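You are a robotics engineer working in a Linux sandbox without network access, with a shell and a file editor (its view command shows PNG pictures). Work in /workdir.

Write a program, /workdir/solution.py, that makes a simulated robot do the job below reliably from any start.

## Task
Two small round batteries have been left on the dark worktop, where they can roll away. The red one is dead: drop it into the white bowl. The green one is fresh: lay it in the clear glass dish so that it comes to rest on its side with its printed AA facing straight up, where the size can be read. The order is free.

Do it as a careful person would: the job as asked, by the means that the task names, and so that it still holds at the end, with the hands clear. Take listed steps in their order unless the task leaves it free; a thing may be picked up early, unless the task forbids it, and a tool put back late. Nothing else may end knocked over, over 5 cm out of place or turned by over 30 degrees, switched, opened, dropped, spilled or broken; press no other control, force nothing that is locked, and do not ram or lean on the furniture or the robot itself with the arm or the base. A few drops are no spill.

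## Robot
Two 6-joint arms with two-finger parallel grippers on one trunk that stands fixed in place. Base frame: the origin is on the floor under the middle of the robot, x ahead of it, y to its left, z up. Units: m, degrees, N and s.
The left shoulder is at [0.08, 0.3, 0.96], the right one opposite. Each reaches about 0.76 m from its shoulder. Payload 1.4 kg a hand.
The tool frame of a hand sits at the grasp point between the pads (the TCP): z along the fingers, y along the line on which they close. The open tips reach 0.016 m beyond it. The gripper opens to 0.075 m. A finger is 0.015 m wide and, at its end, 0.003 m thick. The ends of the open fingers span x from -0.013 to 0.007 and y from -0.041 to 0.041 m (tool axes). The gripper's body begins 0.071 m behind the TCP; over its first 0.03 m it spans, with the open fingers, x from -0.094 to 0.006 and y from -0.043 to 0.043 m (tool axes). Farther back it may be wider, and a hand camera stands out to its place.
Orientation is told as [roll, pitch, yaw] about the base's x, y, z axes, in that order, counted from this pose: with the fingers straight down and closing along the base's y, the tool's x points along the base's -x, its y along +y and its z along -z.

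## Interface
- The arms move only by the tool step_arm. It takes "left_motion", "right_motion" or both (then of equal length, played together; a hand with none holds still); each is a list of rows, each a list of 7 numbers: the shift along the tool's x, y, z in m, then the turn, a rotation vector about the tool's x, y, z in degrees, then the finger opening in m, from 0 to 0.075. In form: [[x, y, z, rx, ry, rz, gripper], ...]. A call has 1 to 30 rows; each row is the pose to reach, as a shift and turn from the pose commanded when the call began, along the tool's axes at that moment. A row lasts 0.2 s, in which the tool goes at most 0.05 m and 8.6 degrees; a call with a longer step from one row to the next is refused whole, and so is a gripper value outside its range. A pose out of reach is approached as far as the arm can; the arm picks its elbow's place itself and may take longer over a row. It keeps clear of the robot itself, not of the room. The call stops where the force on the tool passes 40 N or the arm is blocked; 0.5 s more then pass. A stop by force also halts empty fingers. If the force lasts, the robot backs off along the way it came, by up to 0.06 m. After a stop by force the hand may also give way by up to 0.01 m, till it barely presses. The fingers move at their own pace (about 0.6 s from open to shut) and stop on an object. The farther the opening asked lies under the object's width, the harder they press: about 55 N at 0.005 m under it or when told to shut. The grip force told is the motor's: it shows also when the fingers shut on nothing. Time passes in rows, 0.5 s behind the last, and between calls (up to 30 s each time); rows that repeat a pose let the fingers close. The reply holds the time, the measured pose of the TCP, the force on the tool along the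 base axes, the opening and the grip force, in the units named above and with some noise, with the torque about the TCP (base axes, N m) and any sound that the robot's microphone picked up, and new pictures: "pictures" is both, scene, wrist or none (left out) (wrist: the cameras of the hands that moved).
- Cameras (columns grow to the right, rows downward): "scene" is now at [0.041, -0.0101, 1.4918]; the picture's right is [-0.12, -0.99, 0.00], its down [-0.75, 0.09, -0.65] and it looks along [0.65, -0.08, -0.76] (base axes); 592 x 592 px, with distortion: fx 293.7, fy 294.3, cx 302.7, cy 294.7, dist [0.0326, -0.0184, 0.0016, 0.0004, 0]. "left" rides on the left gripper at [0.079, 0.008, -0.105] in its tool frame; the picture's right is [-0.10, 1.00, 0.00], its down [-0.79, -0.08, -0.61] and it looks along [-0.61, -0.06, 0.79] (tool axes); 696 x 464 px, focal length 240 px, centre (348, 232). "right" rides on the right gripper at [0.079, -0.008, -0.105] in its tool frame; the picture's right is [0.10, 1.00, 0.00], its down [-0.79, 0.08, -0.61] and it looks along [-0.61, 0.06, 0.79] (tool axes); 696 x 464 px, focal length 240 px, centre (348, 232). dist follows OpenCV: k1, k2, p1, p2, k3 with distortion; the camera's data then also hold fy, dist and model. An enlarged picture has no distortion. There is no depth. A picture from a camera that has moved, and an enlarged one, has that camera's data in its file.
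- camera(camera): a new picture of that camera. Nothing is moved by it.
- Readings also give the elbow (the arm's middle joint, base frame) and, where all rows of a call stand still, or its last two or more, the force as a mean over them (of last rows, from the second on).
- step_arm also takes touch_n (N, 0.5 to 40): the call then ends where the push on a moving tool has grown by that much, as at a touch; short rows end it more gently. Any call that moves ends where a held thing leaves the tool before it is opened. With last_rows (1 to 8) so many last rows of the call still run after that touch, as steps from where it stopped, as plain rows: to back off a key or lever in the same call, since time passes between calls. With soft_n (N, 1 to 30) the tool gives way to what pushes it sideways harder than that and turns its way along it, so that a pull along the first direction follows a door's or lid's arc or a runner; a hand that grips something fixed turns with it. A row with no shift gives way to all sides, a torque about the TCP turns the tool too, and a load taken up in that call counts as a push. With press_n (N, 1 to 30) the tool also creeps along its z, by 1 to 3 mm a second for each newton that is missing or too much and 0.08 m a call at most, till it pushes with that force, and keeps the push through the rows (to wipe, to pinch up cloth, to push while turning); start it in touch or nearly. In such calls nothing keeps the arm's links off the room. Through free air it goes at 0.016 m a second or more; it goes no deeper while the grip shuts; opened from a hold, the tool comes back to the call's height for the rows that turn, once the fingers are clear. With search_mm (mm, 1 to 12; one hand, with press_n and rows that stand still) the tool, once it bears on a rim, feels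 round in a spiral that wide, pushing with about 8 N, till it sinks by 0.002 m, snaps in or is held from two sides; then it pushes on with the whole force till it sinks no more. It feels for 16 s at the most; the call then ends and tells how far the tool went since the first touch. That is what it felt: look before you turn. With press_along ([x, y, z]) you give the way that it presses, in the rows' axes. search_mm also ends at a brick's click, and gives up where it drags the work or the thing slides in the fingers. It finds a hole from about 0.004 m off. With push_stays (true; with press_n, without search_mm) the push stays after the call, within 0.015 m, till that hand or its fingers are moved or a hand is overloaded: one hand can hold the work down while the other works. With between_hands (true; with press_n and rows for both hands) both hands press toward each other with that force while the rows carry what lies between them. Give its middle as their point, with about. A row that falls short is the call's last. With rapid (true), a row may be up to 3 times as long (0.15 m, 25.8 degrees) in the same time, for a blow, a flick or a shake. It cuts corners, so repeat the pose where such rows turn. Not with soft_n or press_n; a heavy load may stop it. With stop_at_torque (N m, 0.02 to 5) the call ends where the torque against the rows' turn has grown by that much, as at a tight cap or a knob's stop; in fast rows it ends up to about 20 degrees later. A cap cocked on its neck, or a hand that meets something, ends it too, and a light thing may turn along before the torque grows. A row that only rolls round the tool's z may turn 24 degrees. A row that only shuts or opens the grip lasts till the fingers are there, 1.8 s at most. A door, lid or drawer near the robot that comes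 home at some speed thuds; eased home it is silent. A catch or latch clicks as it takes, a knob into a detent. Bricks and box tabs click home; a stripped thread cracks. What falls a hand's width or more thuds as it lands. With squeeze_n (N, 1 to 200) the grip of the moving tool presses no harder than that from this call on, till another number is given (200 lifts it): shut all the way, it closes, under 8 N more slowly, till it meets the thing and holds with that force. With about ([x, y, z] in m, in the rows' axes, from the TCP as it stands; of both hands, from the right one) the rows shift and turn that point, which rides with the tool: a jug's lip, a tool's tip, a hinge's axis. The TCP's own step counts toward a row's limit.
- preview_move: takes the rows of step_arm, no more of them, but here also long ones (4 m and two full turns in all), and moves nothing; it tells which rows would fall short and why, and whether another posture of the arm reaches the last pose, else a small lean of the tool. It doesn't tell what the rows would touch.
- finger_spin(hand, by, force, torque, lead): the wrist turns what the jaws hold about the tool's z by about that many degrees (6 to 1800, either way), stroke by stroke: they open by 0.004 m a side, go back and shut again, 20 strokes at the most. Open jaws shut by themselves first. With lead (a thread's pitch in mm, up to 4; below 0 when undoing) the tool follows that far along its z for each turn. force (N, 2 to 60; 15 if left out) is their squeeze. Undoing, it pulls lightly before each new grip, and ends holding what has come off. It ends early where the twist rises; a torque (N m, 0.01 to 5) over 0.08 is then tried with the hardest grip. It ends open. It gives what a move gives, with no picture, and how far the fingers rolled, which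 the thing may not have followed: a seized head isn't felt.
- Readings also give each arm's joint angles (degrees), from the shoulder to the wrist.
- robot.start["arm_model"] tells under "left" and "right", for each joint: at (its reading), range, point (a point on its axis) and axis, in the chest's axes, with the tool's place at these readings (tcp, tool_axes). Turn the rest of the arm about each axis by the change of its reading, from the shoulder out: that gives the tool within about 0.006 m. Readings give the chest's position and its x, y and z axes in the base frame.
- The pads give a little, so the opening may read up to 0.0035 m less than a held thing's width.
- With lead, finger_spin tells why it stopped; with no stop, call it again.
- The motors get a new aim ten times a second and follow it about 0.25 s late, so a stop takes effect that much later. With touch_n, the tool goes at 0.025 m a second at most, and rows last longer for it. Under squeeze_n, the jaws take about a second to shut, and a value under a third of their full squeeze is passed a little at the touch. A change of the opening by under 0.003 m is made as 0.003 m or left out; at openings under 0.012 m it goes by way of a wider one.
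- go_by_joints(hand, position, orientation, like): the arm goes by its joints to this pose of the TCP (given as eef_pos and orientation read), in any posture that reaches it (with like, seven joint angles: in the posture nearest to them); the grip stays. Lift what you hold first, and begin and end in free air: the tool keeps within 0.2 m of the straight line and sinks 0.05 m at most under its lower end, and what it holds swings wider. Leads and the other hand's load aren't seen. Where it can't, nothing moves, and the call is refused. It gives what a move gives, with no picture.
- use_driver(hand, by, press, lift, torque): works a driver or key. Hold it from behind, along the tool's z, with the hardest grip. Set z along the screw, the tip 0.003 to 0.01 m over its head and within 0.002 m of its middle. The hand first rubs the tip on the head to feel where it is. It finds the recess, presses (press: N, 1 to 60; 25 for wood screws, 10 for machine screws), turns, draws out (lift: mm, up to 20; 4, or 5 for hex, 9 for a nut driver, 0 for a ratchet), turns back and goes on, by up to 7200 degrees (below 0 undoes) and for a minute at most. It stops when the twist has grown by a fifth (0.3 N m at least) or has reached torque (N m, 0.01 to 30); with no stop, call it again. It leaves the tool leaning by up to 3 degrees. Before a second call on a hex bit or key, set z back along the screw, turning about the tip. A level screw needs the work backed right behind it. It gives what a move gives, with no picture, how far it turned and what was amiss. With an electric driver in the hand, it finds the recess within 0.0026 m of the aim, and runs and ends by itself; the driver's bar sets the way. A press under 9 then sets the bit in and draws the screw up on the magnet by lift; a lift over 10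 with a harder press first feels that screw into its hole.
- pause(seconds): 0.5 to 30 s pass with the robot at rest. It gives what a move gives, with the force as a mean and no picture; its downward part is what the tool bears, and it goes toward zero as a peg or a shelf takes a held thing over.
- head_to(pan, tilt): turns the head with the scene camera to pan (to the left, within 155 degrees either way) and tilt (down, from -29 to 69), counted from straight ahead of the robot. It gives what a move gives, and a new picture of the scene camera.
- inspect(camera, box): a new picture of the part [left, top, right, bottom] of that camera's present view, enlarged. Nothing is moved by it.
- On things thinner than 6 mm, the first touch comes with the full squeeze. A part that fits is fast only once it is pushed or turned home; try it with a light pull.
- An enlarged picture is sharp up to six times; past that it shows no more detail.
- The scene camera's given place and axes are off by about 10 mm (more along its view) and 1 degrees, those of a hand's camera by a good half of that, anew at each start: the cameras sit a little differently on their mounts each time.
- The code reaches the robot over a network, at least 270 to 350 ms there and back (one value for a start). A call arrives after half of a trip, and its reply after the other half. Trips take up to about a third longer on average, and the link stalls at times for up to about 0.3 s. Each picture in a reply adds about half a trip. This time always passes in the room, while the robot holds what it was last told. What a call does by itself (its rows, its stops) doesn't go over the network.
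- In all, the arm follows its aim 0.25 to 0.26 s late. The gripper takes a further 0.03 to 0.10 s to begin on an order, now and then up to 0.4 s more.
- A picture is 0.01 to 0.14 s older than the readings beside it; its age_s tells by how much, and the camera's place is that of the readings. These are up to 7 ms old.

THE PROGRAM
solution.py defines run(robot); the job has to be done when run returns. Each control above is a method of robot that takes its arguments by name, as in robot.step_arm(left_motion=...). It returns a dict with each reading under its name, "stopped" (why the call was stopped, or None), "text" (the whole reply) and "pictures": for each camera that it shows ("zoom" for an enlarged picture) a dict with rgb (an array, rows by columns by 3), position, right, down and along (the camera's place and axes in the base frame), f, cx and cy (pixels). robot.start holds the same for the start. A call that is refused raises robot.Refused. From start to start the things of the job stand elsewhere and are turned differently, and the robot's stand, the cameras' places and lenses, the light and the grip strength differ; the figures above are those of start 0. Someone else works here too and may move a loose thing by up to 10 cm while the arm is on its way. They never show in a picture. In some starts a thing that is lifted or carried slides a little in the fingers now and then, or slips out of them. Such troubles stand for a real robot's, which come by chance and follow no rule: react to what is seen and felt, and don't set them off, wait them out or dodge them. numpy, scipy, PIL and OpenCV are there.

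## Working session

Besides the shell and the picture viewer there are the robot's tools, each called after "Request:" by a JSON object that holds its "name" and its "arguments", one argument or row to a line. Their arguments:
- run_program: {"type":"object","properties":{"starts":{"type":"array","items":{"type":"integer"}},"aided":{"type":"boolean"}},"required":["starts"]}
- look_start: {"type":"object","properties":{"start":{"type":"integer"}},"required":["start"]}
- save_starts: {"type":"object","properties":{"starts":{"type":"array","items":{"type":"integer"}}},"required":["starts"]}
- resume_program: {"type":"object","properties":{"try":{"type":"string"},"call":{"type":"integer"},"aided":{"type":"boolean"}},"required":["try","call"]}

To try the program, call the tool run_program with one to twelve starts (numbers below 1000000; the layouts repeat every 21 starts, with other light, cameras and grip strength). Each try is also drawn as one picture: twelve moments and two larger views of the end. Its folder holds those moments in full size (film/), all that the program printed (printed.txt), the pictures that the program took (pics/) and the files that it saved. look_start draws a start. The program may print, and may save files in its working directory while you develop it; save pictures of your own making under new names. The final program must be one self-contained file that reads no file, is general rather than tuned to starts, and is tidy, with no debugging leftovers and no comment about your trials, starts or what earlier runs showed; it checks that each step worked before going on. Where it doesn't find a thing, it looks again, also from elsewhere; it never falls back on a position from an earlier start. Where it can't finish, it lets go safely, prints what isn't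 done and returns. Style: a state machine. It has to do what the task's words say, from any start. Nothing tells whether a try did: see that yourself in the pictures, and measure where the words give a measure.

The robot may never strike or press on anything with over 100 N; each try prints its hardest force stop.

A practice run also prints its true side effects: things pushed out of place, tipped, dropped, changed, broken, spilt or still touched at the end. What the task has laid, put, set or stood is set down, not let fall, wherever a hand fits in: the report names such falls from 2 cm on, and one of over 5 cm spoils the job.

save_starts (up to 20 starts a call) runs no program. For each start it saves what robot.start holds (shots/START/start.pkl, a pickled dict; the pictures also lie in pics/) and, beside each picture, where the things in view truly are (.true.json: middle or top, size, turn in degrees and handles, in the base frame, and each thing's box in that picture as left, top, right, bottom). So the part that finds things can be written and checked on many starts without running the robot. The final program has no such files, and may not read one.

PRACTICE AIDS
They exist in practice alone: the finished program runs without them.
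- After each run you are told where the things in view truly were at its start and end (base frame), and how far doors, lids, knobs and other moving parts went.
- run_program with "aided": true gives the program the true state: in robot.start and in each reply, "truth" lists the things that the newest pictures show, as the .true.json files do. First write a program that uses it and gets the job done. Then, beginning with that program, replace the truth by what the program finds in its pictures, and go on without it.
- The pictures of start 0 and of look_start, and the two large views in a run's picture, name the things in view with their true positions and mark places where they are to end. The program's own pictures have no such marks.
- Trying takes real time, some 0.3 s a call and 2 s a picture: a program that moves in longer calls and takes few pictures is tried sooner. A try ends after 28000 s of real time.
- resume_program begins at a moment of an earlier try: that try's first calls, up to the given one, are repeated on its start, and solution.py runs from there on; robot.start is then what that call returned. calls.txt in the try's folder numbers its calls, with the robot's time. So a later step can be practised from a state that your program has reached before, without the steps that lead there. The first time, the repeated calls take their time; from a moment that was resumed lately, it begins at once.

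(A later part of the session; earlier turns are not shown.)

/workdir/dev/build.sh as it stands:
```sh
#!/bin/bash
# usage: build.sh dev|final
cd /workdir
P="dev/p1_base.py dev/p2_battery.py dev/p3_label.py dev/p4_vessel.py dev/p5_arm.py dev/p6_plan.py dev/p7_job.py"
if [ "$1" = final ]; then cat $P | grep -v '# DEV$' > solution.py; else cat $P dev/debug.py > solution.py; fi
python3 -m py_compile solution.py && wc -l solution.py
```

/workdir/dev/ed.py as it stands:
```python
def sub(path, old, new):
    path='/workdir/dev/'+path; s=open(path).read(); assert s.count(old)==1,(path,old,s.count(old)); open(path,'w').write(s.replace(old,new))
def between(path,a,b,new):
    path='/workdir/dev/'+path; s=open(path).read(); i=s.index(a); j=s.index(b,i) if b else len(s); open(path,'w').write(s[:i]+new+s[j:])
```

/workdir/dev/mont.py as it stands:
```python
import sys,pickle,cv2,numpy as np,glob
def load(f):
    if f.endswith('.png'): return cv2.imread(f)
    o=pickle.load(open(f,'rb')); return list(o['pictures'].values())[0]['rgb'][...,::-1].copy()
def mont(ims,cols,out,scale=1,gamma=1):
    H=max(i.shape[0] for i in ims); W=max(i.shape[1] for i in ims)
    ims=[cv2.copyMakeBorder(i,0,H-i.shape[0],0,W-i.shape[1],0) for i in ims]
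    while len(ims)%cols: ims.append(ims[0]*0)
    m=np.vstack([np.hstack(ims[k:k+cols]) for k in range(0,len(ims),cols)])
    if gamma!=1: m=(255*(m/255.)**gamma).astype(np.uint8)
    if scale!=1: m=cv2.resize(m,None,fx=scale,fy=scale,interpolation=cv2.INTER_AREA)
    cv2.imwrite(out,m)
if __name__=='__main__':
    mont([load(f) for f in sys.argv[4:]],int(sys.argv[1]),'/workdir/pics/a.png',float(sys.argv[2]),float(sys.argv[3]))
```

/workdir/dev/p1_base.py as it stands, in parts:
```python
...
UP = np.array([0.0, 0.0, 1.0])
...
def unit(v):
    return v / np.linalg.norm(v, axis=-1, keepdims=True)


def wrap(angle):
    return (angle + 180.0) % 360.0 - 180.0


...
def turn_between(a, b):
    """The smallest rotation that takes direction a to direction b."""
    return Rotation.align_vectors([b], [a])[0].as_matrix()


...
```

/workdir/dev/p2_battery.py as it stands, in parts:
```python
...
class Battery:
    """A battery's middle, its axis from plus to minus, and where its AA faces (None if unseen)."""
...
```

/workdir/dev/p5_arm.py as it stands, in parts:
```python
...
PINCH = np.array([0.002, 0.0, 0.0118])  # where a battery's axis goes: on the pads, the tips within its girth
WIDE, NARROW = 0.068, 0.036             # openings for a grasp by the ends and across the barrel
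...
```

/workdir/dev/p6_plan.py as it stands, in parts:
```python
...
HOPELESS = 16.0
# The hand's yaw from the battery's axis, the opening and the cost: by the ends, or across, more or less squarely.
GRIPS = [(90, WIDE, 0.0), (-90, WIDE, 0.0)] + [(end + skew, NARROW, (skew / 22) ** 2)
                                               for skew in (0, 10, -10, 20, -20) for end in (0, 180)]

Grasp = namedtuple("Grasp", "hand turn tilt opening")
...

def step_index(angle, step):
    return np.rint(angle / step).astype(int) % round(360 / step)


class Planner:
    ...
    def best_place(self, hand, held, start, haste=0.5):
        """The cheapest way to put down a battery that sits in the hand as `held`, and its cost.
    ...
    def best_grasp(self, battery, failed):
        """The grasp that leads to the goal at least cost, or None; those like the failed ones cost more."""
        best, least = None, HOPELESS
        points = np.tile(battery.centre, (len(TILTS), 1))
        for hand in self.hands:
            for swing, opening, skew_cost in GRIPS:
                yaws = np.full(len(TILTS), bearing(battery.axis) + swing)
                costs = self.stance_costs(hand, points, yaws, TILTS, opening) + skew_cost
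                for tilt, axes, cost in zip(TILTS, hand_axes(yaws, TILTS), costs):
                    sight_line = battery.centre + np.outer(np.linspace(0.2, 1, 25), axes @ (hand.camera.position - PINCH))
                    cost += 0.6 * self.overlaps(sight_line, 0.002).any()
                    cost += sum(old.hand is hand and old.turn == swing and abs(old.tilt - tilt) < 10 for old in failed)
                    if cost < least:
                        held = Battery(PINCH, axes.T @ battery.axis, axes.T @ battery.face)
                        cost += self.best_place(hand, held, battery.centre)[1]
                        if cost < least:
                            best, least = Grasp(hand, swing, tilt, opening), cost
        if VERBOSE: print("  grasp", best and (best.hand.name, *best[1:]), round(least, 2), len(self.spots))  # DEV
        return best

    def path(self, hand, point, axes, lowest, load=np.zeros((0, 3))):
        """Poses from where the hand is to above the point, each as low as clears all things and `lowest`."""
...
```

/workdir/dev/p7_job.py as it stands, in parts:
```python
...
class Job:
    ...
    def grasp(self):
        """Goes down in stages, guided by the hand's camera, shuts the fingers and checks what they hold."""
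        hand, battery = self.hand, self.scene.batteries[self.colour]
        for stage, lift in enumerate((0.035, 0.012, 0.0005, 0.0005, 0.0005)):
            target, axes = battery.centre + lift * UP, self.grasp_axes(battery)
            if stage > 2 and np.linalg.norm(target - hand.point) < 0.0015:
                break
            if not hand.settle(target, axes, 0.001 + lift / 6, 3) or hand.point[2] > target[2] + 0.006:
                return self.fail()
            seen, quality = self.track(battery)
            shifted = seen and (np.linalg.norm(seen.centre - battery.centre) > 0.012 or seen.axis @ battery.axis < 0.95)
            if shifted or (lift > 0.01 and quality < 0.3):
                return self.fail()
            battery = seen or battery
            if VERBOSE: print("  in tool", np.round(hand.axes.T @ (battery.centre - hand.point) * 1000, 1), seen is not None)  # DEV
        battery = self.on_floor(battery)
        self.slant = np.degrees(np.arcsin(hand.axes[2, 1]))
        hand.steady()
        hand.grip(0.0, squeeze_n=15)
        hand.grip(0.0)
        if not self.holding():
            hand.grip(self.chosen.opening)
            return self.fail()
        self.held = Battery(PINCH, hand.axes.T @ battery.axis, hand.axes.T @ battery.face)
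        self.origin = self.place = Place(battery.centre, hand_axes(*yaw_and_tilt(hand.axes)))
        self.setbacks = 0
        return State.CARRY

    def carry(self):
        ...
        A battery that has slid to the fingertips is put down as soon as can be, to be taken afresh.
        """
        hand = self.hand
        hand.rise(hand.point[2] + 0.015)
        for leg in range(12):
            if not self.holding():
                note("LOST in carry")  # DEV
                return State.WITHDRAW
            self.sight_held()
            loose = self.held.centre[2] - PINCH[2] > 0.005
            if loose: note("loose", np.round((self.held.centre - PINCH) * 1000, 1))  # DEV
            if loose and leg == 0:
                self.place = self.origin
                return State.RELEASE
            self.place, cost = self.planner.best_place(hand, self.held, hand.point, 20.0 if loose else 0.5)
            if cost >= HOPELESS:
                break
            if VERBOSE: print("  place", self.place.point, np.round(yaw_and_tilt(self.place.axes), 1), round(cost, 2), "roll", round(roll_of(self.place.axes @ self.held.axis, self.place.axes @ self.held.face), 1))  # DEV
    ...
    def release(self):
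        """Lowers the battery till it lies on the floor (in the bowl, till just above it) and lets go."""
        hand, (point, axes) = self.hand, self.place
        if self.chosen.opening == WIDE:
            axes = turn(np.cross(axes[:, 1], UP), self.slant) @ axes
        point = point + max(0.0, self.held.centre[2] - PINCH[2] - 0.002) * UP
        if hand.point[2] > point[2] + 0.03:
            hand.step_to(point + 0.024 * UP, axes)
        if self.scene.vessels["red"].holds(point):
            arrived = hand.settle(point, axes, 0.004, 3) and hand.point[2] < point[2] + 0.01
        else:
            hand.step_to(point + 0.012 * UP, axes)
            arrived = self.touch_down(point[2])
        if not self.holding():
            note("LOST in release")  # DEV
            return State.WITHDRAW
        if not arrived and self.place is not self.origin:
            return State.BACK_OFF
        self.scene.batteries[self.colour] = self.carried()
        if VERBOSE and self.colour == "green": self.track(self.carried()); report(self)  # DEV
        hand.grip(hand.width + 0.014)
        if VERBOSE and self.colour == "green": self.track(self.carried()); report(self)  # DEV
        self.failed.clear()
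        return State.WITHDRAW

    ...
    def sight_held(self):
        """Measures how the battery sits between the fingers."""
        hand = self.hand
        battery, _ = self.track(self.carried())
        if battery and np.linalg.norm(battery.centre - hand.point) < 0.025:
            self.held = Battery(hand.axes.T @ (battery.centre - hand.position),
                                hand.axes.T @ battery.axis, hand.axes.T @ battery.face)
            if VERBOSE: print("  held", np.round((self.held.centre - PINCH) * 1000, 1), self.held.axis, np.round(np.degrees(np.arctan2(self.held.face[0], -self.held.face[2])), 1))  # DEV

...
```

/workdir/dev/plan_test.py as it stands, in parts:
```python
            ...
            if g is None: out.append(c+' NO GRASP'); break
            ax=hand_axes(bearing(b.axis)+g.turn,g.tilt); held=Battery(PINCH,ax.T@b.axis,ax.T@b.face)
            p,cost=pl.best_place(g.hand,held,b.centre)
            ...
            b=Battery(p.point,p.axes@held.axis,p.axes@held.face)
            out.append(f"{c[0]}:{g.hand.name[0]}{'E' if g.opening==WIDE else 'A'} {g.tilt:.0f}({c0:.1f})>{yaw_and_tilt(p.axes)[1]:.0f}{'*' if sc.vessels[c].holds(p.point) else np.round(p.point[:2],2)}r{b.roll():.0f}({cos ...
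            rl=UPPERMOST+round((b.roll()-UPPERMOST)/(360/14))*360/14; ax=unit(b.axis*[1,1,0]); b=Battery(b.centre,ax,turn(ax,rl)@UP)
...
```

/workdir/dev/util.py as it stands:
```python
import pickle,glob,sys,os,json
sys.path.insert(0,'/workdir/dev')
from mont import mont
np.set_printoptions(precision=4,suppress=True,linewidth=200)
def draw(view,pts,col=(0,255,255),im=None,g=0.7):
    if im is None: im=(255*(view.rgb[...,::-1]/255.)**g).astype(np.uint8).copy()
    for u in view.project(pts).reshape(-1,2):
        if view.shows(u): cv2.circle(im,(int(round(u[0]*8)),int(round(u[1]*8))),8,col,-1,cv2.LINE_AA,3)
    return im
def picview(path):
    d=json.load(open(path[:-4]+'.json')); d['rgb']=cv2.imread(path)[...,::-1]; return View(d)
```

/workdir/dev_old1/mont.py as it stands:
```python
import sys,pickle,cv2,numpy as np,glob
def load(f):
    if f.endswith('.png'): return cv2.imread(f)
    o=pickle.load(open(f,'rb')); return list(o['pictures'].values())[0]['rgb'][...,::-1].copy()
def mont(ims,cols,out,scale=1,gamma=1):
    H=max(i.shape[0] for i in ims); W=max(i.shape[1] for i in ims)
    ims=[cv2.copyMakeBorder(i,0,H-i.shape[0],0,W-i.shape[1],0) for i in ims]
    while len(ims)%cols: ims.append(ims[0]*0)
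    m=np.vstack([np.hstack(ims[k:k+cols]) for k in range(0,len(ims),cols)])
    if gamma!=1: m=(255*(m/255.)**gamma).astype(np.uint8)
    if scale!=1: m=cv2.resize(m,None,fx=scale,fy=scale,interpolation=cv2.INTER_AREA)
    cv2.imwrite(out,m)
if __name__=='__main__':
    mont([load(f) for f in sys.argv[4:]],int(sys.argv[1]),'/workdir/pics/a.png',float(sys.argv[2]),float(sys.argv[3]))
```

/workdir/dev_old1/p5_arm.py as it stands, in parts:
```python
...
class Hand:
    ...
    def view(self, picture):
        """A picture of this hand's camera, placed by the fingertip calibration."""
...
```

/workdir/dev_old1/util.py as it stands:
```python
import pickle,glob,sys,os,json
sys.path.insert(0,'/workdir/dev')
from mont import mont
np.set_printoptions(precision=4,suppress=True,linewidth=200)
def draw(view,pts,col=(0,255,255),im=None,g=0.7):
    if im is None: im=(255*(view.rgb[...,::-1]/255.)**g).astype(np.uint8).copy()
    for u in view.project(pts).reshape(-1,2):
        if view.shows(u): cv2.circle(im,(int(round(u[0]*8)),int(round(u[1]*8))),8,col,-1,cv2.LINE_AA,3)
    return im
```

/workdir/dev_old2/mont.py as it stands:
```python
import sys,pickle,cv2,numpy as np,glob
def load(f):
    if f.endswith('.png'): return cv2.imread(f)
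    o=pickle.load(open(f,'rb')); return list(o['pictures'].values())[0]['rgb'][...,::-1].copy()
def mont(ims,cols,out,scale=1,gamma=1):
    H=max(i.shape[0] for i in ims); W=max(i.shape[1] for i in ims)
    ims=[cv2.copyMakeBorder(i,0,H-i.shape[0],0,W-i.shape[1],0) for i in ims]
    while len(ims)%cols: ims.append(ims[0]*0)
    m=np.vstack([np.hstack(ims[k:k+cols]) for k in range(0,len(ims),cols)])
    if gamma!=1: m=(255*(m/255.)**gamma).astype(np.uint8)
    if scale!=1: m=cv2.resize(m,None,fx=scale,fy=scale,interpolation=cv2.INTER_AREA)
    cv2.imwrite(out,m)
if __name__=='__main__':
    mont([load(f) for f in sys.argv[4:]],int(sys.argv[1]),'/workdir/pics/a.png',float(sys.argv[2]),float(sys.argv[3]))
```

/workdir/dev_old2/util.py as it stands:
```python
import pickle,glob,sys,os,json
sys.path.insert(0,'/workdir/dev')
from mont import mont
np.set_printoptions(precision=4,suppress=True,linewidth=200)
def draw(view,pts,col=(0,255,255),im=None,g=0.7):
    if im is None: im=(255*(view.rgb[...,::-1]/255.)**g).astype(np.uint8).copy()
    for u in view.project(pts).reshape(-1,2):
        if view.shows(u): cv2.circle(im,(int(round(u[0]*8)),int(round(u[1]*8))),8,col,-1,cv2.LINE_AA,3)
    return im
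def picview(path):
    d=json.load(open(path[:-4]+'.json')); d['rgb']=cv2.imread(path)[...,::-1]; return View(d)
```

```bash
cd /workdir; sed -n 60,117p runs/014_start112/log.txt | cut -c1-200; cat dev/picmap.py; sed -n 50,100p runs/014_start114/log.txt | cut -c1-200
```

```text
    l 49.0 2 [552.3  93.7 907.4] q [22.85 51.94 41.71 63.35 89.31 -2.81] lag [ 0.16 -1.17  0.78 -0.53  0.11 -0.22] play [ 1. -1.  1. -1.  1. -1.] [9.4, -3.1, 2.5] 0.036
    l 50.3 2 [548.5  91.5 912.8] q [22.89 51.48 41.28 64.38 88.43 -2.32] lag [ 0.16 -0.81  0.23 -0.3  -0.22  0.12] play [ 1. -1. -1.  1. -1.  1.] [8.8, -3.8, 0.7] 0.036
    l 51.7 3 [554.4  91.8 906.4] q [22.94 51.61 42.71 61.99 89.23 -2.9 ] lag [ 0.11  0.63 -0.15  0.12  0.25 -0.15] play [ 1.  1.  1. -1.  1. -1.] [3.7, -2.0, 2.1] 0.036
     # 24 inspect left
     fit red [559.5  86.7 908.1] 144.4 -0.002 0.93 False caps -0.17
  in tool [ 2.  -0.6 -3. ] True
    l 53.7 3 [549.1  94.  910.4] q [22.75 51.46 41.83 64.04 88.82 -2.36] lag [-0.08 -0.68 -0.28  0.09 -0.42  0.26] play [-1. -1. -1.  1. -1.  1.] [-2.7, 1.7, -3.4] 0.036
    l 55.1 3 [554.   91.3 908. ] q [22.95 51.71 42.15 62.46 89.12 -2.71] lag [ 0.13  0.37  0.54 -0.32  0.18 -0.18] play [ 1.  1.  1. -1.  1. -1.] [0.5, 0.4, 1.1] 0.036
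    l 56.5 3 [552.1  92.9 906.2] q [22.72 51.56 42.72 62.55 88.67 -2.66] lag [-0.04 -0.82 -0.02  1.38 -0.37  0.52] play [-1. -1.  1.  1. -1.  1.] [2.9, -1.5, -0.5] 0.036
     # 28 inspect left
     fit red [560.   88.  908.5] 144.6 -0.004 0.93 False caps -0.13
  in tool [-0.5  0.9 -2.5] True
    l 58.4 2 [550.   94.7 914.2] q [22.73 51.41 41.11 64.5  89.12 -2.1 ] lag [-0.09 -0.7   0.16  0.1   0.18  0.05] play [-1. -1. -1.  1.  1.  1.] [1.0, 0.1, -0.9] 0.036
    l 59.8 3 [551.2  93.  905.7] q [22.77 51.52 42.88 62.64 88.72 -2.79] lag [-0.16  0.55  0.15 -0.39 -0.42 -0.28] play [-1.  1.  1. -1. -1. -1.] [-2.3, 0.8, -0.7] 0.036
    l 61.0 2 [550.7  95.2 910.3] q [22.64 51.68 41.48 64.06 89.01 -2.37] lag [-0.09  0.44 -0.06 -0.1   0.3   0.16] play [-1.  1. -1.  1.  1.  1.] [-7.3, 2.5, -1.9] 0.036
     # 32 inspect left
     fit red [560.5  89.4 907.8] 144.7 -0.0 0.93 False caps -0.21
  in tool [-0.5  0.8  2.4] True
  offset left [ 0.002  0.    -0.005]
    l 62.8 2 [551.5  92.9 913.7] q [22.85 51.72 41.7  63.5  89.11 -2.35] lag [-0.16 -0.2   0.12 -0.08 -0.2  -0.16] play [-0.  0. -0.  0.  0. -0.] [4.2, -1.6, 1.0] 0.036
    l 66.0 4 [551.4  93.3 915. ] q [22.78 51.53 41.77 63.52 88.97 -2.41] lag [-0.09 -0.01  0.04 -0.11 -0.06 -0.1 ] play [-0.  0. -0.  0.  0. -0.] [2.4, -1.8, 1.7] 0.0137
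    l 67.8 4 [551.3  93.3 915. ] q [22.79 51.48 41.85 63.49 88.97 -2.41] lag [-0.09  0.03 -0.03 -0.07 -0.07 -0.1 ] play [-0.  0. -0.  0.  0. -0.] [2.9, -1.2, 1.3] 0.0137
== CARRY red
      truth [0.443, 0.059, 0.912] -74.0 tilt 0 [0.905, 0.919]
      truth [0.555, 0.096, 0.912] -28.0 tilt 13 [0.903, 0.921]
      tv white breakfast bowl [0.467, 0.279, 0.936]
      tv glass dish [0.449, -0.135, 0.928]
    l 69.2 3 [551.3  93.6 939.9] q [22.75 53.26 32.85 70.11 88.93 -2.43] lag [-0.05  0.89 -0.63  0.26 -0.03 -0.08] play [-0.  1. -1.  1.  0. -0.] [-9.2, 4.3, -3.0] 0.0137
     # 37 inspect left
     fit red [567.6  85.4 935. ] 153.8 -0.048 0.82 False caps -1.0
  held [-5.3 -0.2  7.9] [-0.933 -0.013  0.359] -23.8
NOTE loose [-5.3 -0.2  7.9]
== RELEASE red
      truth [0.443, 0.059, 0.912] -74.0 tilt 0 [0.905, 0.919]
      truth [0.555, 0.097, 0.937] -28.0 tilt 13 [0.928, 0.946]
      tv white breakfast bowl [0.467, 0.279, 0.936]
      tv glass dish [0.449, -0.135, 0.928]
    l 71.2 2 [553.2  94.  928. ] q [22.48 53.54 35.03 68.18 88.41 -2.78] lag [-0.15 -0.67  0.31 -0.58  0.01 -0.21] play [-1. -1.  1. -1. -1. -1.] [4.9, -2.2, 0.8] 0.0137
    l 72.4 2 [552.9  94.1 922.1] q [22.5  53.57 36.28 67.3  88.44 -2.77] lag [-0.17 -1.07  0.34 -0.61 -0.01 -0.22] play [-1. -1.  1. -1. -1. -1.] [6.3, -2.9, 2.1] 0.0137
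    l 73.6 2 [552.8  94.1 919.6] q [22.5  52.92 38.09 66.04 88.43 -2.77] lag [-0.18 -0.76 -0.26 -0.22 -0.01 -0.23] play [-1. -1.  1. -1. -1. -1.] [7.1, -4.4, 1.6] 0.0137
    l 74.8 2 [553.   94.  918.2] q [22.49 52.64 38.96 65.35 88.43 -2.77] lag [-0.17 -0.78  0.01 -0.37 -0.   -0.22] play [-1. -1.  1. -1. -1. -1.] [7.4, -3.4, 1.6] 0.0137
    l 76.0 2 [553.6  93.6 915.5] q [22.51 52.71 39.46 64.78 88.43 -2.76] lag [-0.18 -1.12  0.59 -0.61 -0.01 -0.23] play [-1. -1.  1. -1. -1. -1.] [6.9, -3.9, 1.7] 0.0137
    l 77.2 2 [553.6  93.7 915.3] q [22.5  52.25 40.4  64.11 88.42 -2.77] lag [-0.17 -0.9   0.68 -0.72  0.01 -0.23] play [-1. -1.  1. -1. -1. -1.] [5.0, -2.8, 1.2] 0.0137
    l 78.4 2 [553.8  93.8 915.1] q [22.48 51.85 41.22 63.48 88.4  -2.78] lag [-0.15 -0.73  0.84 -0.86  0.02 -0.21] play [-1. -1.  1. -1. -1. -1.] [7.5, -3.4, 2.7] 0.0137
  touched at -2.9 2
    l 80.2 4 [554.3  93.7 917.2] q [22.49 51.22 42.   62.83 88.44 -2.85] lag [-0.16 -0.1   0.06 -0.2  -0.02 -0.14] play [-1. -1.  1. -1. -1. -1.] [9.1, -3.4, 2.9] 0.0139
    l 81.4 2 [555.2  93.2 915.2] q [22.5  51.13 42.68 62.04 88.48 -2.74] lag [-0.18 -0.24  0.51 -0.3  -0.05 -0.25] play [-1. -1.  1. -1. -1. -1.] [9.2, -4.7, 4.5] 0.0139
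    l 82.6 2 [554.7  92.7 915. ] q [22.57 51.19 42.6  62.16 88.47 -2.77] lag [-0.07 -0.06  0.08 -0.13  0.01  0.03] play [ 0.2 -0.6 -0.3 -0.5 -0.9 -0.2] [4.8, -1.9, 1.8] 0.0139
    l 84.2 4 [554.7  92.7 915.1] q [22.57 51.19 42.56 62.19 88.47 -2.77] lag [-0.07 -0.07  0.12 -0.16  0.01  0.03] play [ 0.2 -0.6 -0.3 -0.5 -0.9 -0.2] [3.9, -2.1, 1.3] 0.0139
    l 86.0 4 [554.8  92.9 916.2] q [22.55 51.1  42.51 62.24 88.45 -2.79] lag [-0.04  0.03  0.17 -0.21  0.02  0.05] play [ 0.2 -0.6 -0.3 -0.5 -0.9 -0.2] [-6.1, 1.7, -1.7] 0.0278
== WITHDRAW red
      truth [0.443, 0.059, 0.912] -74.0 tilt 0 [0.905, 0.919]
      truth [0.559, 0.095, 0.912] -28.0 tilt 13 [0.903, 0.921]
      tv white breakfast bowl [0.467, 0.279, 0.936]
      tv glass dish [0.449, -0.135, 0.928]
    l 89.2 12 [ 554.4   92.9 1019. ] q [22.58 46.52 29.24 70.87 88.53 -2.69] lag [-0.08  0.02 -1.28  0.47 -0.06 -0.05] play [ 0.2 -1.   1.  -0.9 -0.9 -0.2] [6.4, -2.9, 3.2] 0.0278
    l 95.7 28 [ 269.6  459.1 1099.3] q [-36.77  -8.48  80.91  82.52  91.55   2.65] lag [-0.31  0.35 -0.51  0.25 -0.31 -0.01] play [-1.   0.4 -1.   1.  -1.  -1. ] [-1.1, -1.3, -1.5] 0.0677
== SURVEY red
import re,glob,sys
def picmap(run):
    calls=[int(m.group(1)) for l in open(run+'/log.txt') if (m:=re.match(r'\s+# (\d+) ',l))]
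    files=sorted([f for f in glob.glob(run+'/pics/*.png') if not f.split('/')[-1].startswith('000')],key=lambda f:int(f.split('/')[-1].split('_')[0]))
    return dict(zip(calls,files))
if __name__=='__main__':
    m=picmap(sys.argv[1]); print(' '.join(m[int(n)] for n in sys.argv[2:]))
      truth [0.586, -0.009, 0.912] 119.0 tilt 0 [0.905, 0.919]
      tv white breakfast bowl [0.483, 0.195, 0.936]
      tv glass dish [0.483, -0.25, 0.928]
    l 45.7 6 [576.6  -2.6 940.7] q [ 29.11  59.26  26.53  57.09  82.93 -10.  ] lag [ 0.11  1.55 -3.67  2.12 -0.41 -0.25] play [ 1.  1. -1.  1. -1. -1.] [-4.5, 2.4, -1.5] 0.0361
     # 17 inspect left
     fit red [577.4  -2.4 912. ] 118.8 0.01 0.88 False caps 1.07
  in tool [17.7  1.1 24. ] True
    l 48.0 4 [580.9  -3.3 930. ] q [ 28.89  62.76  21.96  58.72  82.61 -10.1 ] lag [-0.13 -0.33  2.13 -1.32 -0.23 -0.12] play [-1.   1.   1.  -1.  -1.  -0.9] [-3.7, 1.5, 0.0] 0.0361
    l 49.4 2 [576.8  -2.4 919.3] q [29.12 59.94 29.56 54.88 83.11 -9.63] lag [ 0.09 -1.08  0.29 -0.18  0.34  0.19] play [ 1. -1.  1. -1.  1.  1.] [13.2, -7.0, 1.4] 0.0361
    l 50.6 2 [576.1   0.2 923.6] q [ 28.92  60.08  28.2   56.34  82.96 -10.06] lag [-0.09  0.43 -1.    0.61 -0.53 -0.23] play [-1.  1. -1.  1. -1. -1.] [1.2, -1.6, 0.4] 0.0361
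     # 21 inspect left
     fit red [578.7  -0.4 911.2] 119.1 0.004 0.88 False caps 1.12
  in tool [ 5.2  2.3 12.2] True
    l 52.8 3 [581.2  -2.7 916.5] q [28.83 60.17 30.09 53.47 82.75 -9.62] lag [-0.19  0.74  0.03 -0.1  -0.39  0.06] play [-1.  1.  1. -1. -1.  1.] [1.7, -0.6, 1.2] 0.0361
    l 54.0 2 [581.    0.9 914. ] q [ 28.63  59.86  31.04  53.31  82.93 -10.08] lag [-0.   -0.52  0.49 -0.09  0.4  -0.29] play [-1. -1.  1. -1.  1. -1.] [0.5, -0.9, 0.3] 0.0361
    l 55.4 2 [576.7   0.3 910.7] q [28.88 59.45 32.23 53.32 83.05 -9.66] lag [ 0.24 -0.16 -0.24 -0.11  0.27  0.13] play [ 1. -1.  1. -1.  1.  1.] [-12.2, 6.5, -3.7] 0.0361
     # 25 inspect left
     fit red [578.2  -2.6 910.9] 118.8 -0.001 0.91 False caps 1.18
  in tool [-1.1 -0.2  3.1] True
    l 57.5 3 [577.   -2.7 909.8] q [ 29.04  61.12  29.17  54.88  82.72 -10.03] lag [ 0.09  0.58  0.08  0.06 -0.48 -0.54] play [ 1.  1. -1.  1. -1. -1.] [-6.1, 3.5, -0.8] 0.0361
    l 58.9 3 [579.6  -2.3 910. ] q [ 28.94  59.53  32.61  52.08  82.9  -10.  ] lag [ 0.16  0.17 -1.14  0.61  0.27  0.11] play [ 0.8 -1.   1.  -1.   1.   1. ] [10.3, -5.4, 2.2] 0.0361
    l 60.1 2 [575.6  -2.8 910.7] q [ 29.01  59.91  31.4   53.72  82.37 -10.04] lag [ 0.19  1.78 -2.75  1.72 -0.06  0.21] play [ 1.  1. -1.  1. -1.  1.] [-6.0, 3.2, -0.7] 0.0361
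     # 29 inspect left
     fit red [578.1  -2.3 910.5] 118.7 -0.0 0.91 False caps 0.83
  in tool [-1.2  2.5  1.6] True
    l 62.1 2 [580.3  -2.  908.9] q [ 28.98  61.85  28.07  54.96  83.17 -10.29] lag [-0.17  0.44 -0.43  0.55  0.27 -0.21] play [-1.  1. -1.  1.  1. -1.] [-6.4, 3.9, -1.0] 0.0361
    l 63.6 3 [578.8  -2.5 910.8] q [28.92 60.64 30.09 53.93 82.68 -9.91] lag [-0.11 -1.36  1.47 -1.08 -0.4   0.32] play [-1. -1.  1. -1. -1.  1.] [-8.0, 3.9, -3.2] 0.0361
     # 32 inspect left
     fit red [579.5  -0.8 911.3] 118.9 -0.004 0.88 False caps 0.85
  in tool [ 0.2  1.6 -0.8] True
  offset left [-0.003  0.003 -0.003]
    l 65.5 2 [578.1  -2.3 911.3] q [ 28.9   60.18  31.02  53.49  82.51 -10.01] lag [ 0.06 -0.3   0.13 -0.09  0.17  0.12] play [ 0.  0. -0.  0.  0. -0.] [-3.9, 2.0, -1.8] 0.0361
    l 68.5 4 [577.7  -2.3 910.8] q [ 28.89  60.21  31.03  53.56  82.43 -10.03] lag [ 0.06 -0.33  0.12 -0.16  0.26  0.14] play [ 0.  0. -0.  0.  0. -0.] [4.0, -2.7, 1.5] 0.0136
    l 70.1 4 [577.7  -2.3 910.8] q [ 28.89  60.21  31.03  53.56  82.43 -10.03] lag [ 0.06 -0.33  0.12 -0.16  0.26  0.14] play [ 0.  0. -0.  0.  0. -0.] [4.1, -2.9, 0.3] 0.0136
== CARRY red
      truth [0.463, 0.005, 0.912] -35.0 tilt 0 [0.905, 0.919]
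      truth [0.585, -0.01, 0.913] 140.0 tilt 13 [0.904, 0.922]
      tv white breakfast bowl [0.483, 0.195, 0.936]
      tv glass dish [0.483, -0.25, 0.928]
    l 71.6 3 [577.1  -1.6 924.8] q [28.93 59.24 30.02 54.68 82.71 -9.89] lag [ 0.02 -0.62 -0.42  0.04 -0.02 -0.  ] play [-0.  -1.   1.   0.2 -0.   0. ] [7.6, -4.6, 2.7] 0.0136
     # 37 inspect left
     fit red [576.6  -1.9 926.5] 138.7 -0.009 0.82 False caps 2.24
  held [-0.8  0.4 -1.1] [ 0.807  0.002 -0.59 ] -36.7
  place [0.478 0.202 0.959] [-15.   15.4] 0.43 roll 0.1
    l 74.2 5 [576.8  -1.9 965.9] q [28.96 56.07 28.12 56.16 82.68 -9.93] lag [-0.01  0.08 -1.54  0.55 -0.    0.04] play [-0.  -1.  -0.1  0.6 -0.   0. ] [0.3, -0.7, -0.6] 0.0136
    l 77.5 12 [521.4 106.1 991. ] q [22.48 45.66 35.21 74.55 87.47 -4.65] lag [-0.11  0.11 -1.02  0.32  0.52  0.39] play [-1.   0.5 -1.   1.   1.   1. ] [-4.0, 0.6, -3.4] 0.0136
     # 40 camera scene
     vessel white bowl [0.478 0.202] 0.86 old 0.86
     vessel glass dish [ 0.474 -0.244] 0.5 old 0.48
     # 41 inspect left
     fit red [522.4 105.7 992.1] 151.9 0.195 0.75 True caps 1.58
```

```bash
cd /workdir; grep -n -B3 "NOTE loose" runs/014_start118/log.txt | grep -E "#|fit" | cut -c1-100 | head -12; python3 dev/mont.py 2 0.9 0.6 $(python3 dev/picmap.py runs/014_start112 32 37) $(python3 dev/picmap.py runs/014_start114 37 41)
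```

```text
94-     # 40 inspect left
95-     fit red [521.8 -24.7 925.2] -21.0 -0.039 0.79 True caps 1.15
203-     # 91 inspect left
204-     fit red [532.9 -25.  932.5] -20.4 -0.033 0.8 True caps 1.02
307-     # 137 inspect left
308-     fit red [544.7 -27.8 927.4] -31.7 -0.147 0.75 True caps -0.71
416-     # 190 inspect left
417-     fit red [550.8 -35.9 931.1] -20.3 -0.041 0.84 True caps 0.23
528-     # 243 inspect left
529-     fit red [509.5  82.1 925.4] -12.1 -0.2 0.73 True caps -0.65
537-     # 246 inspect left
538-     fit red [516.5  84.5 928.6] 15.5 0.008 0.7 True caps 0.9
```

View /workdir/pics/a.png

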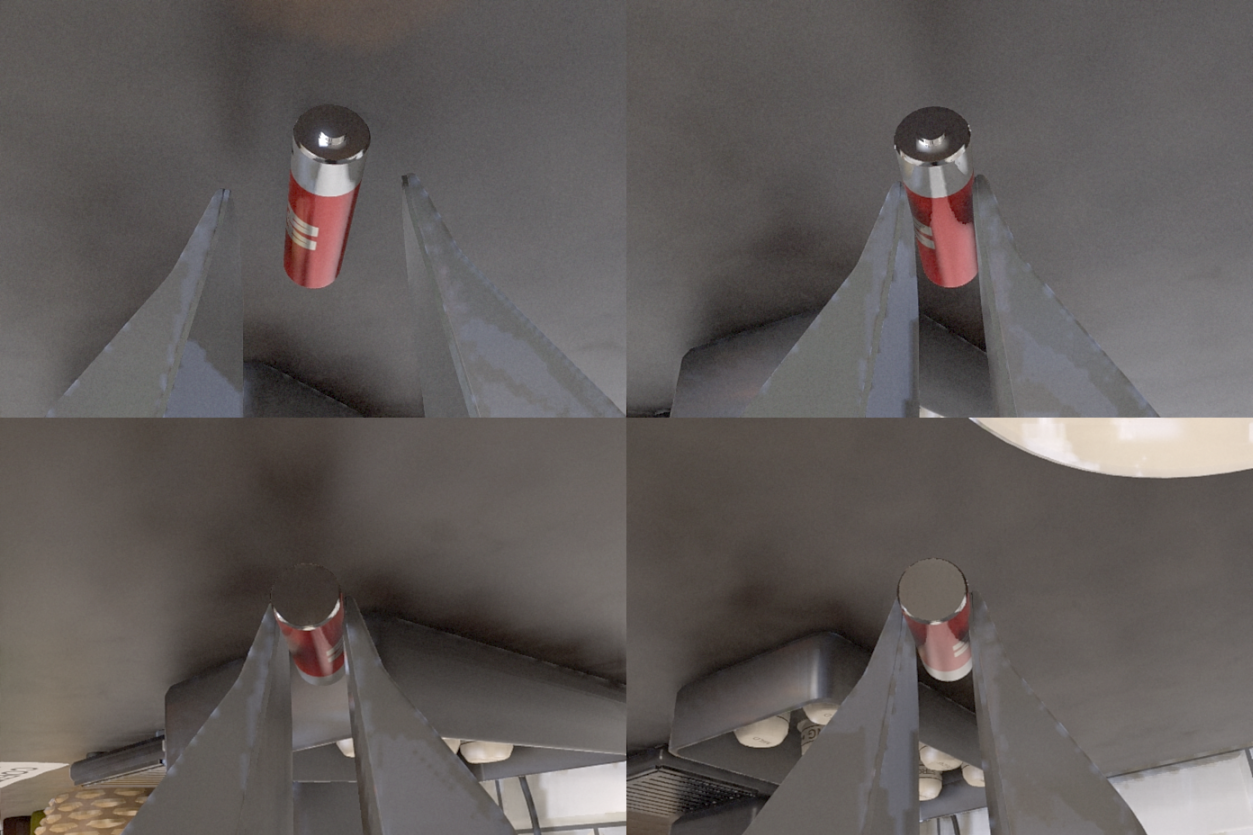

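```bash
cd /workdir; sed -n 412,447p runs/014_start111/log.txt | grep -v " tv " | cut -c1-190; echo; sed -n 549,580p runs/014_start111/log.txt | grep -v " tv "| cut -c1-190
```

```text
== RELEASE green
      truth [0.438, -0.242, 0.936] 91.0 tilt 46 [0.925, 0.947]
      truth [0.473, 0.168, 0.919] -108.0 tilt 19 [0.91, 0.928]
    r 256.0 2 [ 458.3 -228.1  926.1] q [  8.57   4.09 113.95  29.38  92.78   8.23] lag [ 0.05  0.62 -0.85  0.17  0.05  0.27] play [-1.  1. -1.  1. -1.  1.] [-4.0, 0.1, -2.2] 0.0495
    r 257.3 2 [ 458.5 -228.2  925.1] q [  8.54   4.26 113.96  29.3   92.75   8.21] lag [ 0.09  0.59 -0.43 -0.32  0.08  0.29] play [-1.   1.   0.1 -0.  -1.   1. ] [-3.1, 0.7, -0.3] 0.0495
    r 258.5 2 [ 459.4 -227.1  924.5] q [  8.76   4.38 114.04  28.92  92.94   8.3 ] lag [-0.13  0.61 -0.08 -0.51 -0.11  0.2 ] play [-1.  1.  1. -1. -1.  1.] [-3.8, -0.9, -0.1] 0.0495
    r 259.7 2 [ 461.4 -227.2  923.8] q [  8.67   4.68 113.96  28.49  92.88   8.29] lag [-0.05  0.46  0.43 -0.66 -0.05  0.21] play [-1.  1.  1. -1. -1.  1.] [-0.7, -0.2, 2.5] 0.0495
    r 260.9 2 [ 461.6 -227.2  922. ] q [  8.66   4.83 114.23  28.07  92.87   8.28] lag [-0.04  0.46  0.59 -0.82 -0.04  0.22] play [-1.  1.  1. -1. -1.  1.] [0.6, 0.2, 1.5] 0.0495
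    r 262.2 2 [ 461.1 -227.6  918.3] q [  8.61   4.93 114.99  27.21  92.84   8.23] lag [ 0.01  0.52  0.25 -0.53 -0.01  0.26] play [-1.  1.  1. -1. -1.  1.] [-1.5, 0.4, 1.6] 0.0495
    r 263.4 2 [ 462.  -227.1  915.9] q [  8.67   5.29 115.17  26.68  92.88   8.29] lag [-0.05  0.33  0.48 -0.58 -0.05  0.21] play [-1.  1.  1. -1. -1.  1.] [-0.3, 0.3, 2.3] 0.0495
    r 264.7 2 [ 462.5 -227.5  914.8] q [  8.6    5.36 115.39  26.28  92.85   8.22] lag [ 0.02  0.43  0.67 -0.76 -0.02  0.28] play [-1.  1.  1. -1. -1.  1.] [-0.4, 0.8, 2.0] 0.0495
    r 266.0 2 [ 462.5 -227.3  914.3] q [  8.63   5.4  115.46  26.17  92.87   8.25] lag [-0.01  0.56  1.   -1.23 -0.04  0.25] play [-1.  1.  1. -1. -1.  1.] [0.9, 0.4, 5.8] 0.0495
    r 267.2 2 [ 462.7 -226.9  914.1] q [  8.71   5.39 115.55  25.99  92.93   8.3 ] lag [-0.08  0.75  1.3  -1.62 -0.1   0.2 ] play [-1.  1.  1. -1. -1.  1.] [0.6, 0.5, 5.7] 0.0495
  touched at -3.0 2
    r 268.8 4 [ 463.1 -226.3  914.1] q [  8.82   5.35 115.67  25.71  93.02   8.37] lag [-0.2   0.79  1.18 -1.35 -0.19  0.12] play [-1.  1.  1. -1. -1.  1.] [0.7, 0.9, 4.3] 0.0498
    r 270.6 2 [ 463.7 -227.4  913.7] q [  8.67   5.24 116.01  25.19  93.09   8.39] lag [-0.05  1.12  1.32 -1.52 -0.26  0.11] play [-1.  1.  1. -1. -1.  1.] [0.4, 0.9, 6.8] 0.0498
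    r 272.6 3 [ 463.9 -227.6  914.1] q [  8.63   5.25 115.91  25.29  93.07   8.36] lag [ 0.04 -0.01  0.1  -0.09  0.02  0.03] play [-0.7 -0.9 -1.   1.  -0.3  0.6] [-1.1, 0.9, 1.6] 0.0498
    r 274.8 4 [ 463.9 -227.7  914.2] q [  8.62   5.24 115.9   25.31  93.06   8.34] lag [ 0.06  0.    0.12 -0.12  0.03  0.05] play [-0.7 -0.9 -1.   1.  -0.3  0.6] [1.5, 2.0, 1.3] 0.0498
     # 139 inspect right
     fit green [ 465.7 -226.8  914.2] 89.4 0.028 0.93 False caps 1.43
label 69 0.008242978432301208
     roll 3.1 True
      truth [0.441, -0.244, 0.918] 91.0 tilt 44 [0.908, 0.929]
      truth [0.473, 0.168, 0.919] -108.0 tilt 19 [0.91, 0.928]
    r 278.4 4 [ 464.  -226.7  915. ] q [  8.75   5.16 115.86  25.32  93.05   8.44] lag [-0.07  0.08  0.16 -0.12  0.04 -0.05] play [-0.7 -0.9 -1.   1.  -0.3  0.6] [0.2, 0.3, 0.8] 0.0638
     # 141 inspect right
     fit green [ 460.8 -226.5  913. ] 91.1 0.037 0.95 False caps 1.35
label 26 0.02410536926475185
     roll -38.7 True
      truth [0.436, -0.244, 0.917] 91.0 tilt 86 [0.91, 0.925]
      truth [0.473, 0.168, 0.919] -108.0 tilt 19 [0.91, 0.928]
== WITHDRAW green
      truth [0.436, -0.244, 0.917] 91.0 tilt 86 [0.91, 0.925]

== RELEASE green
      truth [0.42, -0.254, 0.932] 151.0 tilt 44 [0.922, 0.943]
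      truth [0.473, 0.168, 0.919] -108.0 tilt 19 [0.91, 0.928]
    r 347.0 2 [ 436.6 -243.   926.8] q [ 14.87  33.92  73.    78.76  94.67 -45.54] lag [-0.39 -0.73 -0.    0.01 -0.4  -0.15] play [-1. -1.  1. -1. -1. -1.] [4.7, 2.5, 0.0] 0.0495
    r 348.3 2 [ 436.7 -242.8  924.5] q [ 14.88  34.01  73.37  78.3   94.66 -45.43] lag [-0.4  -0.8   0.15 -0.08 -0.39 -0.27] play [-1. -1.  1. -1. -1. -1.] [5.4, 2.1, 0.4] 0.0495
    r 349.5 2 [ 437.9 -242.7  923.4] q [ 14.86  34.01  73.58  77.82  94.66 -45.48] lag [-0.37 -0.76  0.46 -0.15 -0.39 -0.22] play [-1.  -0.9  1.  -1.  -1.  -1. ] [3.5, 2.8, 0.8] 0.0495
    r 350.7 2 [ 438.5 -243.8  921.9] q [ 14.67  33.97  73.95  77.34  94.67 -45.59] lag [-0.18 -0.68  0.59 -0.21 -0.4  -0.11] play [-1.  -0.8  1.  -1.  -1.  -1. ] [3.5, 1.4, -0.3] 0.0495
    r 352.0 2 [ 439.2 -243.6  921.4] q [ 14.67  33.84  74.19  76.94  94.66 -45.6 ] lag [-0.19 -0.5   0.85 -0.36 -0.39 -0.09] play [-1.  -0.7  1.  -1.  -1.  -1. ] [5.9, 2.0, 1.5] 0.0495
    r 353.3 2 [ 439.2 -243.4  921.2] q [ 14.73  33.49  74.73  76.4   94.73 -45.58] lag [-0.24 -0.1   0.79 -0.36 -0.45 -0.12] play [-1.  -0.7  1.  -1.  -1.  -1. ] [5.4, 2.5, 4.4] 0.0495
  touched at 4.1 2
    r 355.3 4 [ 439.1 -243.8  921.2] q [ 14.59  33.36  74.87  76.3   94.52 -45.72] lag [-0.11  0.03  0.65 -0.26 -0.25  0.02] play [-1.  -0.7  1.  -1.  -1.  -1. ] [3.5, 1.4, 3.5] 0.0498
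    r 357.1 2 [ 439.1 -242.8  921.1] q [ 14.74  33.24  75.06  76.1   94.52 -45.68] lag [-0.26  0.22  1.03 -0.7  -0.25 -0.02] play [-1.  -0.5  1.  -1.  -1.  -1. ] [6.7, 2.2, 4.1] 0.0498
    r 358.8 2 [ 438.9 -243.7  921.4] q [ 14.62  33.15  75.14  76.11  94.52 -45.7 ] lag [ 0.12  0.09 -0.08 -0.01 -0.    0.03] play [ 0.7 -0.9 -1.   0.3 -0.4 -0.9] [3.7, 1.9, 0.5] 0.0498
    r 361.0 4 [ 438.8 -242.9  921.4] q [ 14.77  33.23  75.04  76.21  94.59 -45.65] lag [-0.03  0.01  0.03 -0.11 -0.07 -0.03] play [ 0.7 -0.9 -1.   0.3 -0.4 -0.9] [-4.1, -1.5, -1.5] 0.0498
     # 179 inspect right
     fit green [ 437.4 -243.2  919.7] 150.6 0.013 0.95 False caps 1.69
label 25 0.0290434420100132
     roll -0.1 True
      truth [0.426, -0.251, 0.918] 152.0 tilt 47 [0.907, 0.929]
      truth [0.473, 0.168, 0.919] -108.0 tilt 19 [0.91, 0.928]
    r 363.9 4 [ 441.  -243.7  922.1] q [ 14.74  33.12  75.01  75.83  94.94 -45.82] lag [ 0.01  0.12  0.05  0.27 -0.43  0.14] play [ 0.7 -0.9 -1.   0.3 -0.4 -0.9] [-0.5, 0.1, 0.6] 0.0638
     # 181 inspect right
     fit green [ 433.6 -249.   919.1] 150.5 0.036 0.84 False caps 2.15
label -23 0.04116024590194036
     roll -45.8 True
      truth [0.423, -0.256, 0.917] 152.0 tilt 92 [0.91, 0.925]
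      truth [0.473, 0.168, 0.919] -108.0 tilt 19 [0.91, 0.928]
== WITHDRAW green
      truth [0.423, -0.256, 0.917] 152.0 tilt 92 [0.91, 0.925]
```

```bash
cd /workdir; cat > /tmp/e.py <<'E'
import sys; sys.path.insert(0,'/workdir/dev')
from ed import *
between('p6_plan.py',"# The hand's yaw from the battery's axis","\nGrasp = ",'''# The hand's yaw from the battery's axis, the opening and the cost: by the ends, or across, more or less squarely.
GRIPS = [(90, WIDE, 0.0), (-90, WIDE, 0.0)] + [(end + skew, NARROW + 0.0003 * abs(skew), (skew / 22) ** 2)
                                               for skew in sorted(range(-40, 41, 10), key=abs) for end in (0, 180)]
''')
sub('p6_plan.py','''def step_index(''','''def as_held(battery, axes, opening):
    """A lying battery in the axes of the tool that has shut on it; the fingers turn it square as they shut."""
    square = axes[:, 1] if opening == WIDE else unit(np.cross(axes[:, 1], UP))
    to_tool = axes.T @ turn_between(battery.axis, square * np.sign(square @ battery.axis))
    return Battery(PINCH, to_tool @ battery.axis, to_tool @ battery.face)


def step_index(''')
sub('p6_plan.py','''                        held = Battery(PINCH, axes.T @ battery.axis, axes.T @ battery.face)
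                        cost += self.best_place(hand, held, battery.centre)[1]
''','''                        cost += self.best_place(hand, as_held(battery, axes, opening), battery.centre)[1]
''')
sub('p7_job.py','''        self.held = Battery(PINCH, hand.axes.T @ battery.axis, hand.axes.T @ battery.face)
''','''        self.held = as_held(battery, hand.axes, self.chosen.opening)
''')
sub('p7_job.py','''            self.sight_held()
            loose''','''            if self.chosen.opening == WIDE:
                self.sight_held()
            loose''')
sub('p7_job.py','''"""Measures how the battery sits between the fingers."""''','''"""Measures how a battery sits between the fingers; only a grasp by the ends leaves its outline in view."""''')
sub('plan_test.py',"held=Battery(PINCH,ax.T@b.axis,ax.T@b.face)","held=as_held(b,ax,g.opening)")
sub('plan_test.py',"{'E' if g.opening==WIDE else 'A'} ","{'E' if g.opening==WIDE else 'A%d'%(wrap(2*g.turn)/2)} ")
E
python3 /tmp/e.py; dev/build.sh dev; python3 dev/plan_test.py; sed -n 16,56p runs/014_start111/log.txt | grep -E "vessel|fit|offset|grasp" | cut -c1-150
```

```text
1330 solution.py
0 42 0.6s r:lE 15(0.0)>15*r43(0.4) | g:rE 44(0.2)>10*r10(1.0)
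1 44 0.6s r:lA0 44(0.2)>15*r43(0.5) | g:rE 41(0.2)>3*r4(0.3)
2 17 0.3s r:lE 15(0.0)>39*r20(0.8) | g:rE 18(0.1)>31*r30(1.8) | g:rE 10(0.0)>36*r4(0.2)
3 34 0.6s r:lA30 28(0.0)>15*r43(0.4) | g:lE 8(0.0)>18[0.46 0.08]r33(1.5) | g:rE 36(0.1)>10*r4(0.1)
4 30 0.4s r:lA0 15(0.0)>33*r43(0.4) | g:rA0 28(0.0)>28[ 0.58 -0.24]r43(3.7) | g:rE 44(0.2)>-8*r4(0.9)
5 62 0.9s r:lE 15(0.0)>15*r43(0.4) | g:lE 21(0.0)>33[0.42 0.  ]r30(1.5) | g:lE 10(0.0)>36*r4(0.3)
6 49 0.9s r:rA0 44(0.6)>44[ 0.42 -0.08]r43(2.2) | r:lE 26(0.1)>15*r45(0.5) | g:rE 15(0.0)>28[ 0.42 -0.08]r30(1.4) | g:rE 5(0.0)>31*r4(0.3)
7 21 0.4s r:lA10 23(0.0)>15*r43(0.4) | g:rE 41(0.2)>3*r4(0.3)
8 56 0.7s r:lA0 18(0.0)>15*r43(0.4) | g:rE 36(2.2)>44[ 0.42 -0.04]r35(2.0) | g:rE 8(0.0)>33*r4(0.3)
9 27 0.4s r:rE 36(0.1)>26[ 0.54 -0.08]r53(1.8) | r:lE 41(0.2)>15*r81(0.5) | g:rE 41(0.2)>3*r4(0.3)
10 56 0.9s r:lA0 15(0.0)>15*r43(0.4) | g:rE 41(0.2)>3*r4(0.3)
11 64 1.0s r:lA0 18(0.0)>15*r43(0.4) | g:rE 44(0.2)>26[0.42 0.04]r61(2.3) | g:lE -13(0.4)>36*r7(0.4)
12 49 0.9s r:lE 21(0.0)>15*r38(0.4) | g:lE 5(0.5)>18[0.42 0.04]r30(1.4) | g:rE 36(0.1)>10*r4(0.2)
13 66 1.1s r:lA0 33(0.0)>15*r43(0.5) | g:lE 31(0.0)>18[0.5  0.08]r30(1.4) | g:rE 36(0.1)>10*r4(0.2)
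14 18 0.2s r:rA0 36(0.1)>36[0.54 0.  ]r43(4.4) | r:lE 33(2.2)>28*r61(0.4) | g:rE 39(0.1)>26[ 0.58 -0.12]r30(2.3) | g:rE 44(0.2)>21*r7(0.9)
15 21 0.2s r:lA0 15(0.0)>18*r43(0.4) | g:rE 36(0.1)>23[ 0.54 -0.08]r30(3.3) | g:rE 44(0.2)>18[ 0.54 -0.12]r4(1.7) | g:rE 36(0.1)>36*r4(0.3)
16 48 1.0s r:lA0 23(0.0)>18*r43(0.4) | g:lE 13(0.0)>26[0.46 0.04]r30(1.6) | g:rE 26(0.1)>3*r7(0.4)
17 30 0.6s r:lE 28(0.0)>15*r30(0.4) | g:rE 44(0.3)>13*r12(1.0)
18 28 0.5s r:lA-10 31(0.1)>18*r43(0.4) | g:rE 18(0.0)>31[ 0.5  -0.12]r30(1.5) | g:rE 10(0.0)>36*r4(0.3)
19 41 0.7s r:lE 21(0.0)>15*r48(0.4) | g:lE 26(0.1)>13[0.46 0.04]r30(1.4) | g:rE 36(0.1)>10*r4(0.1)
20 34 0.7s r:lA0 28(0.0)>18*r43(0.5) | g:rA-20 31(0.6)>31[ 0.46 -0.04]r43(3.6) | g:rE 44(0.2)>-5*r7(0.9)
     vessel white bowl [0.496 0.2  ] 0.8 old None
     vessel glass dish [ 0.444 -0.228] 0.56 old None
     fit red [598.2  48.1 913.1] 59.9 0.01 0.98 False caps -2.84
     fit green [496.3   0.2 911.6] 110.5 0.005 0.96 False caps 3.0
  grasp ('left', 90, np.float64(36.0), 0.068) 10.79 16
     vessel white bowl [0.496 0.198] 0.62 old 0.61
     vessel glass dish [ 0.442 -0.228] 0.56 old 0.54
     fit red [574.4  20.1 930.6] 65.2 -0.029 0.91 False caps -2.88
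  offset left [ 0.     0.    -0.018]
```

```bash
cd /workdir; for r in runs/013_* runs/014_*; do echo $r $(grep "offset left" $r/log.txt | tail -1) $(grep "offset right" $r/log.txt | tail -1); done; python3 /tmp/t3.py 6 red | cut -c1-150; python3 /tmp/t3.py 8 green | cut -c1-200
```

```text
runs/013_start105 offset left [-0.009 0.014 -0.004] offset right [-0.008 -0.006 -0.003]
runs/013_start106 offset left [-0.005 0.012 -0.006] offset right [0.002 0.013 0.006]
runs/013_start107 offset left [ 0.002 0.011 -0.004] offset right [-0.001 -0.002 -0.001]
runs/013_start108 offset left [-0.005 0.021 0.001] offset right [-0. 0.004 -0.001]
runs/013_start109 offset left [-0.006 -0.006 0.003] offset right [-0.009 -0.016 -0.003]
runs/013_start110 offset left [-0.01 -0.038 0.007] offset right [-0.016 -0.027 0.006]
runs/014_start111 offset left [ 0.021 0.034 -0.01 ] offset right [0.02 0.019 0.002]
runs/014_start112 offset left [ 0. 0. -0.005] offset right [-0.002 -0.002 -0.005]
runs/014_start113 offset left [ 0.026 0.013 -0.002] offset right [0.022 0.008 0.007]
runs/014_start114 offset left [-0.003 0.003 -0.003] offset right [-0.009 0.005 0.007]
runs/014_start115 offset left [0.007 0.002 0.003] offset right [ 0.008 -0.018 -0.012]
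runs/014_start116 offset left [ 0.002 -0.003 0.002] offset right [ 0. -0.009 0.001]
runs/014_start117 offset left [ 0. -0.009 0.004] offset right [-0.002 0.001 0.004]
runs/014_start118 offset left [-0.006 -0.003 0.007] offset right [-0.005 -0.009 -0. ]
[0.576 0.039 0.912] -119.99999999999999 {'red': array([0.468, 0.178]), 'green': array([ 0.425, -0.242])}
left 90 0 31:9.3 33:10.0 36:10.7 39:10.9 41:11.2 44:12.1
right 180 -20 41:0.6 44:0.7
right 180 -10 41:0.6 44:0.7
right 180 0 44:0.6
[0.545 0.012 0.912] 155.0 {'red': array([0.391, 0.125]), 'green': array([ 0.431, -0.216])}
left 180 -20 28:9.7 31:9.4 33:10.5 36:11.2 39:11.3 41:12.1 44:12.6
left 180 -10 28:9.3 31:9.8 33:10.7 36:11.2 39:11.7 41:12.4 44:13.4
left 180 0 28:8.8 31:9.7 33:10.7 36:11.1 39:11.4 41:12.3 44:12.6
left 180 10 28:9.1 31:9.1 33:9.8 36:10.2 39:10.3 41:10.7 44:11.1
left 180 20 31:8.8 33:8.9 36:9.3 39:9.3 41:9.4 44:9.4
right -90 0 36:2.2 39:2.3 41:2.6 44:9.6
right 180 10 41:10.8 44:11.1
right 180 20 36:9.5 39:9.3 41:9.4 44:9.4
```

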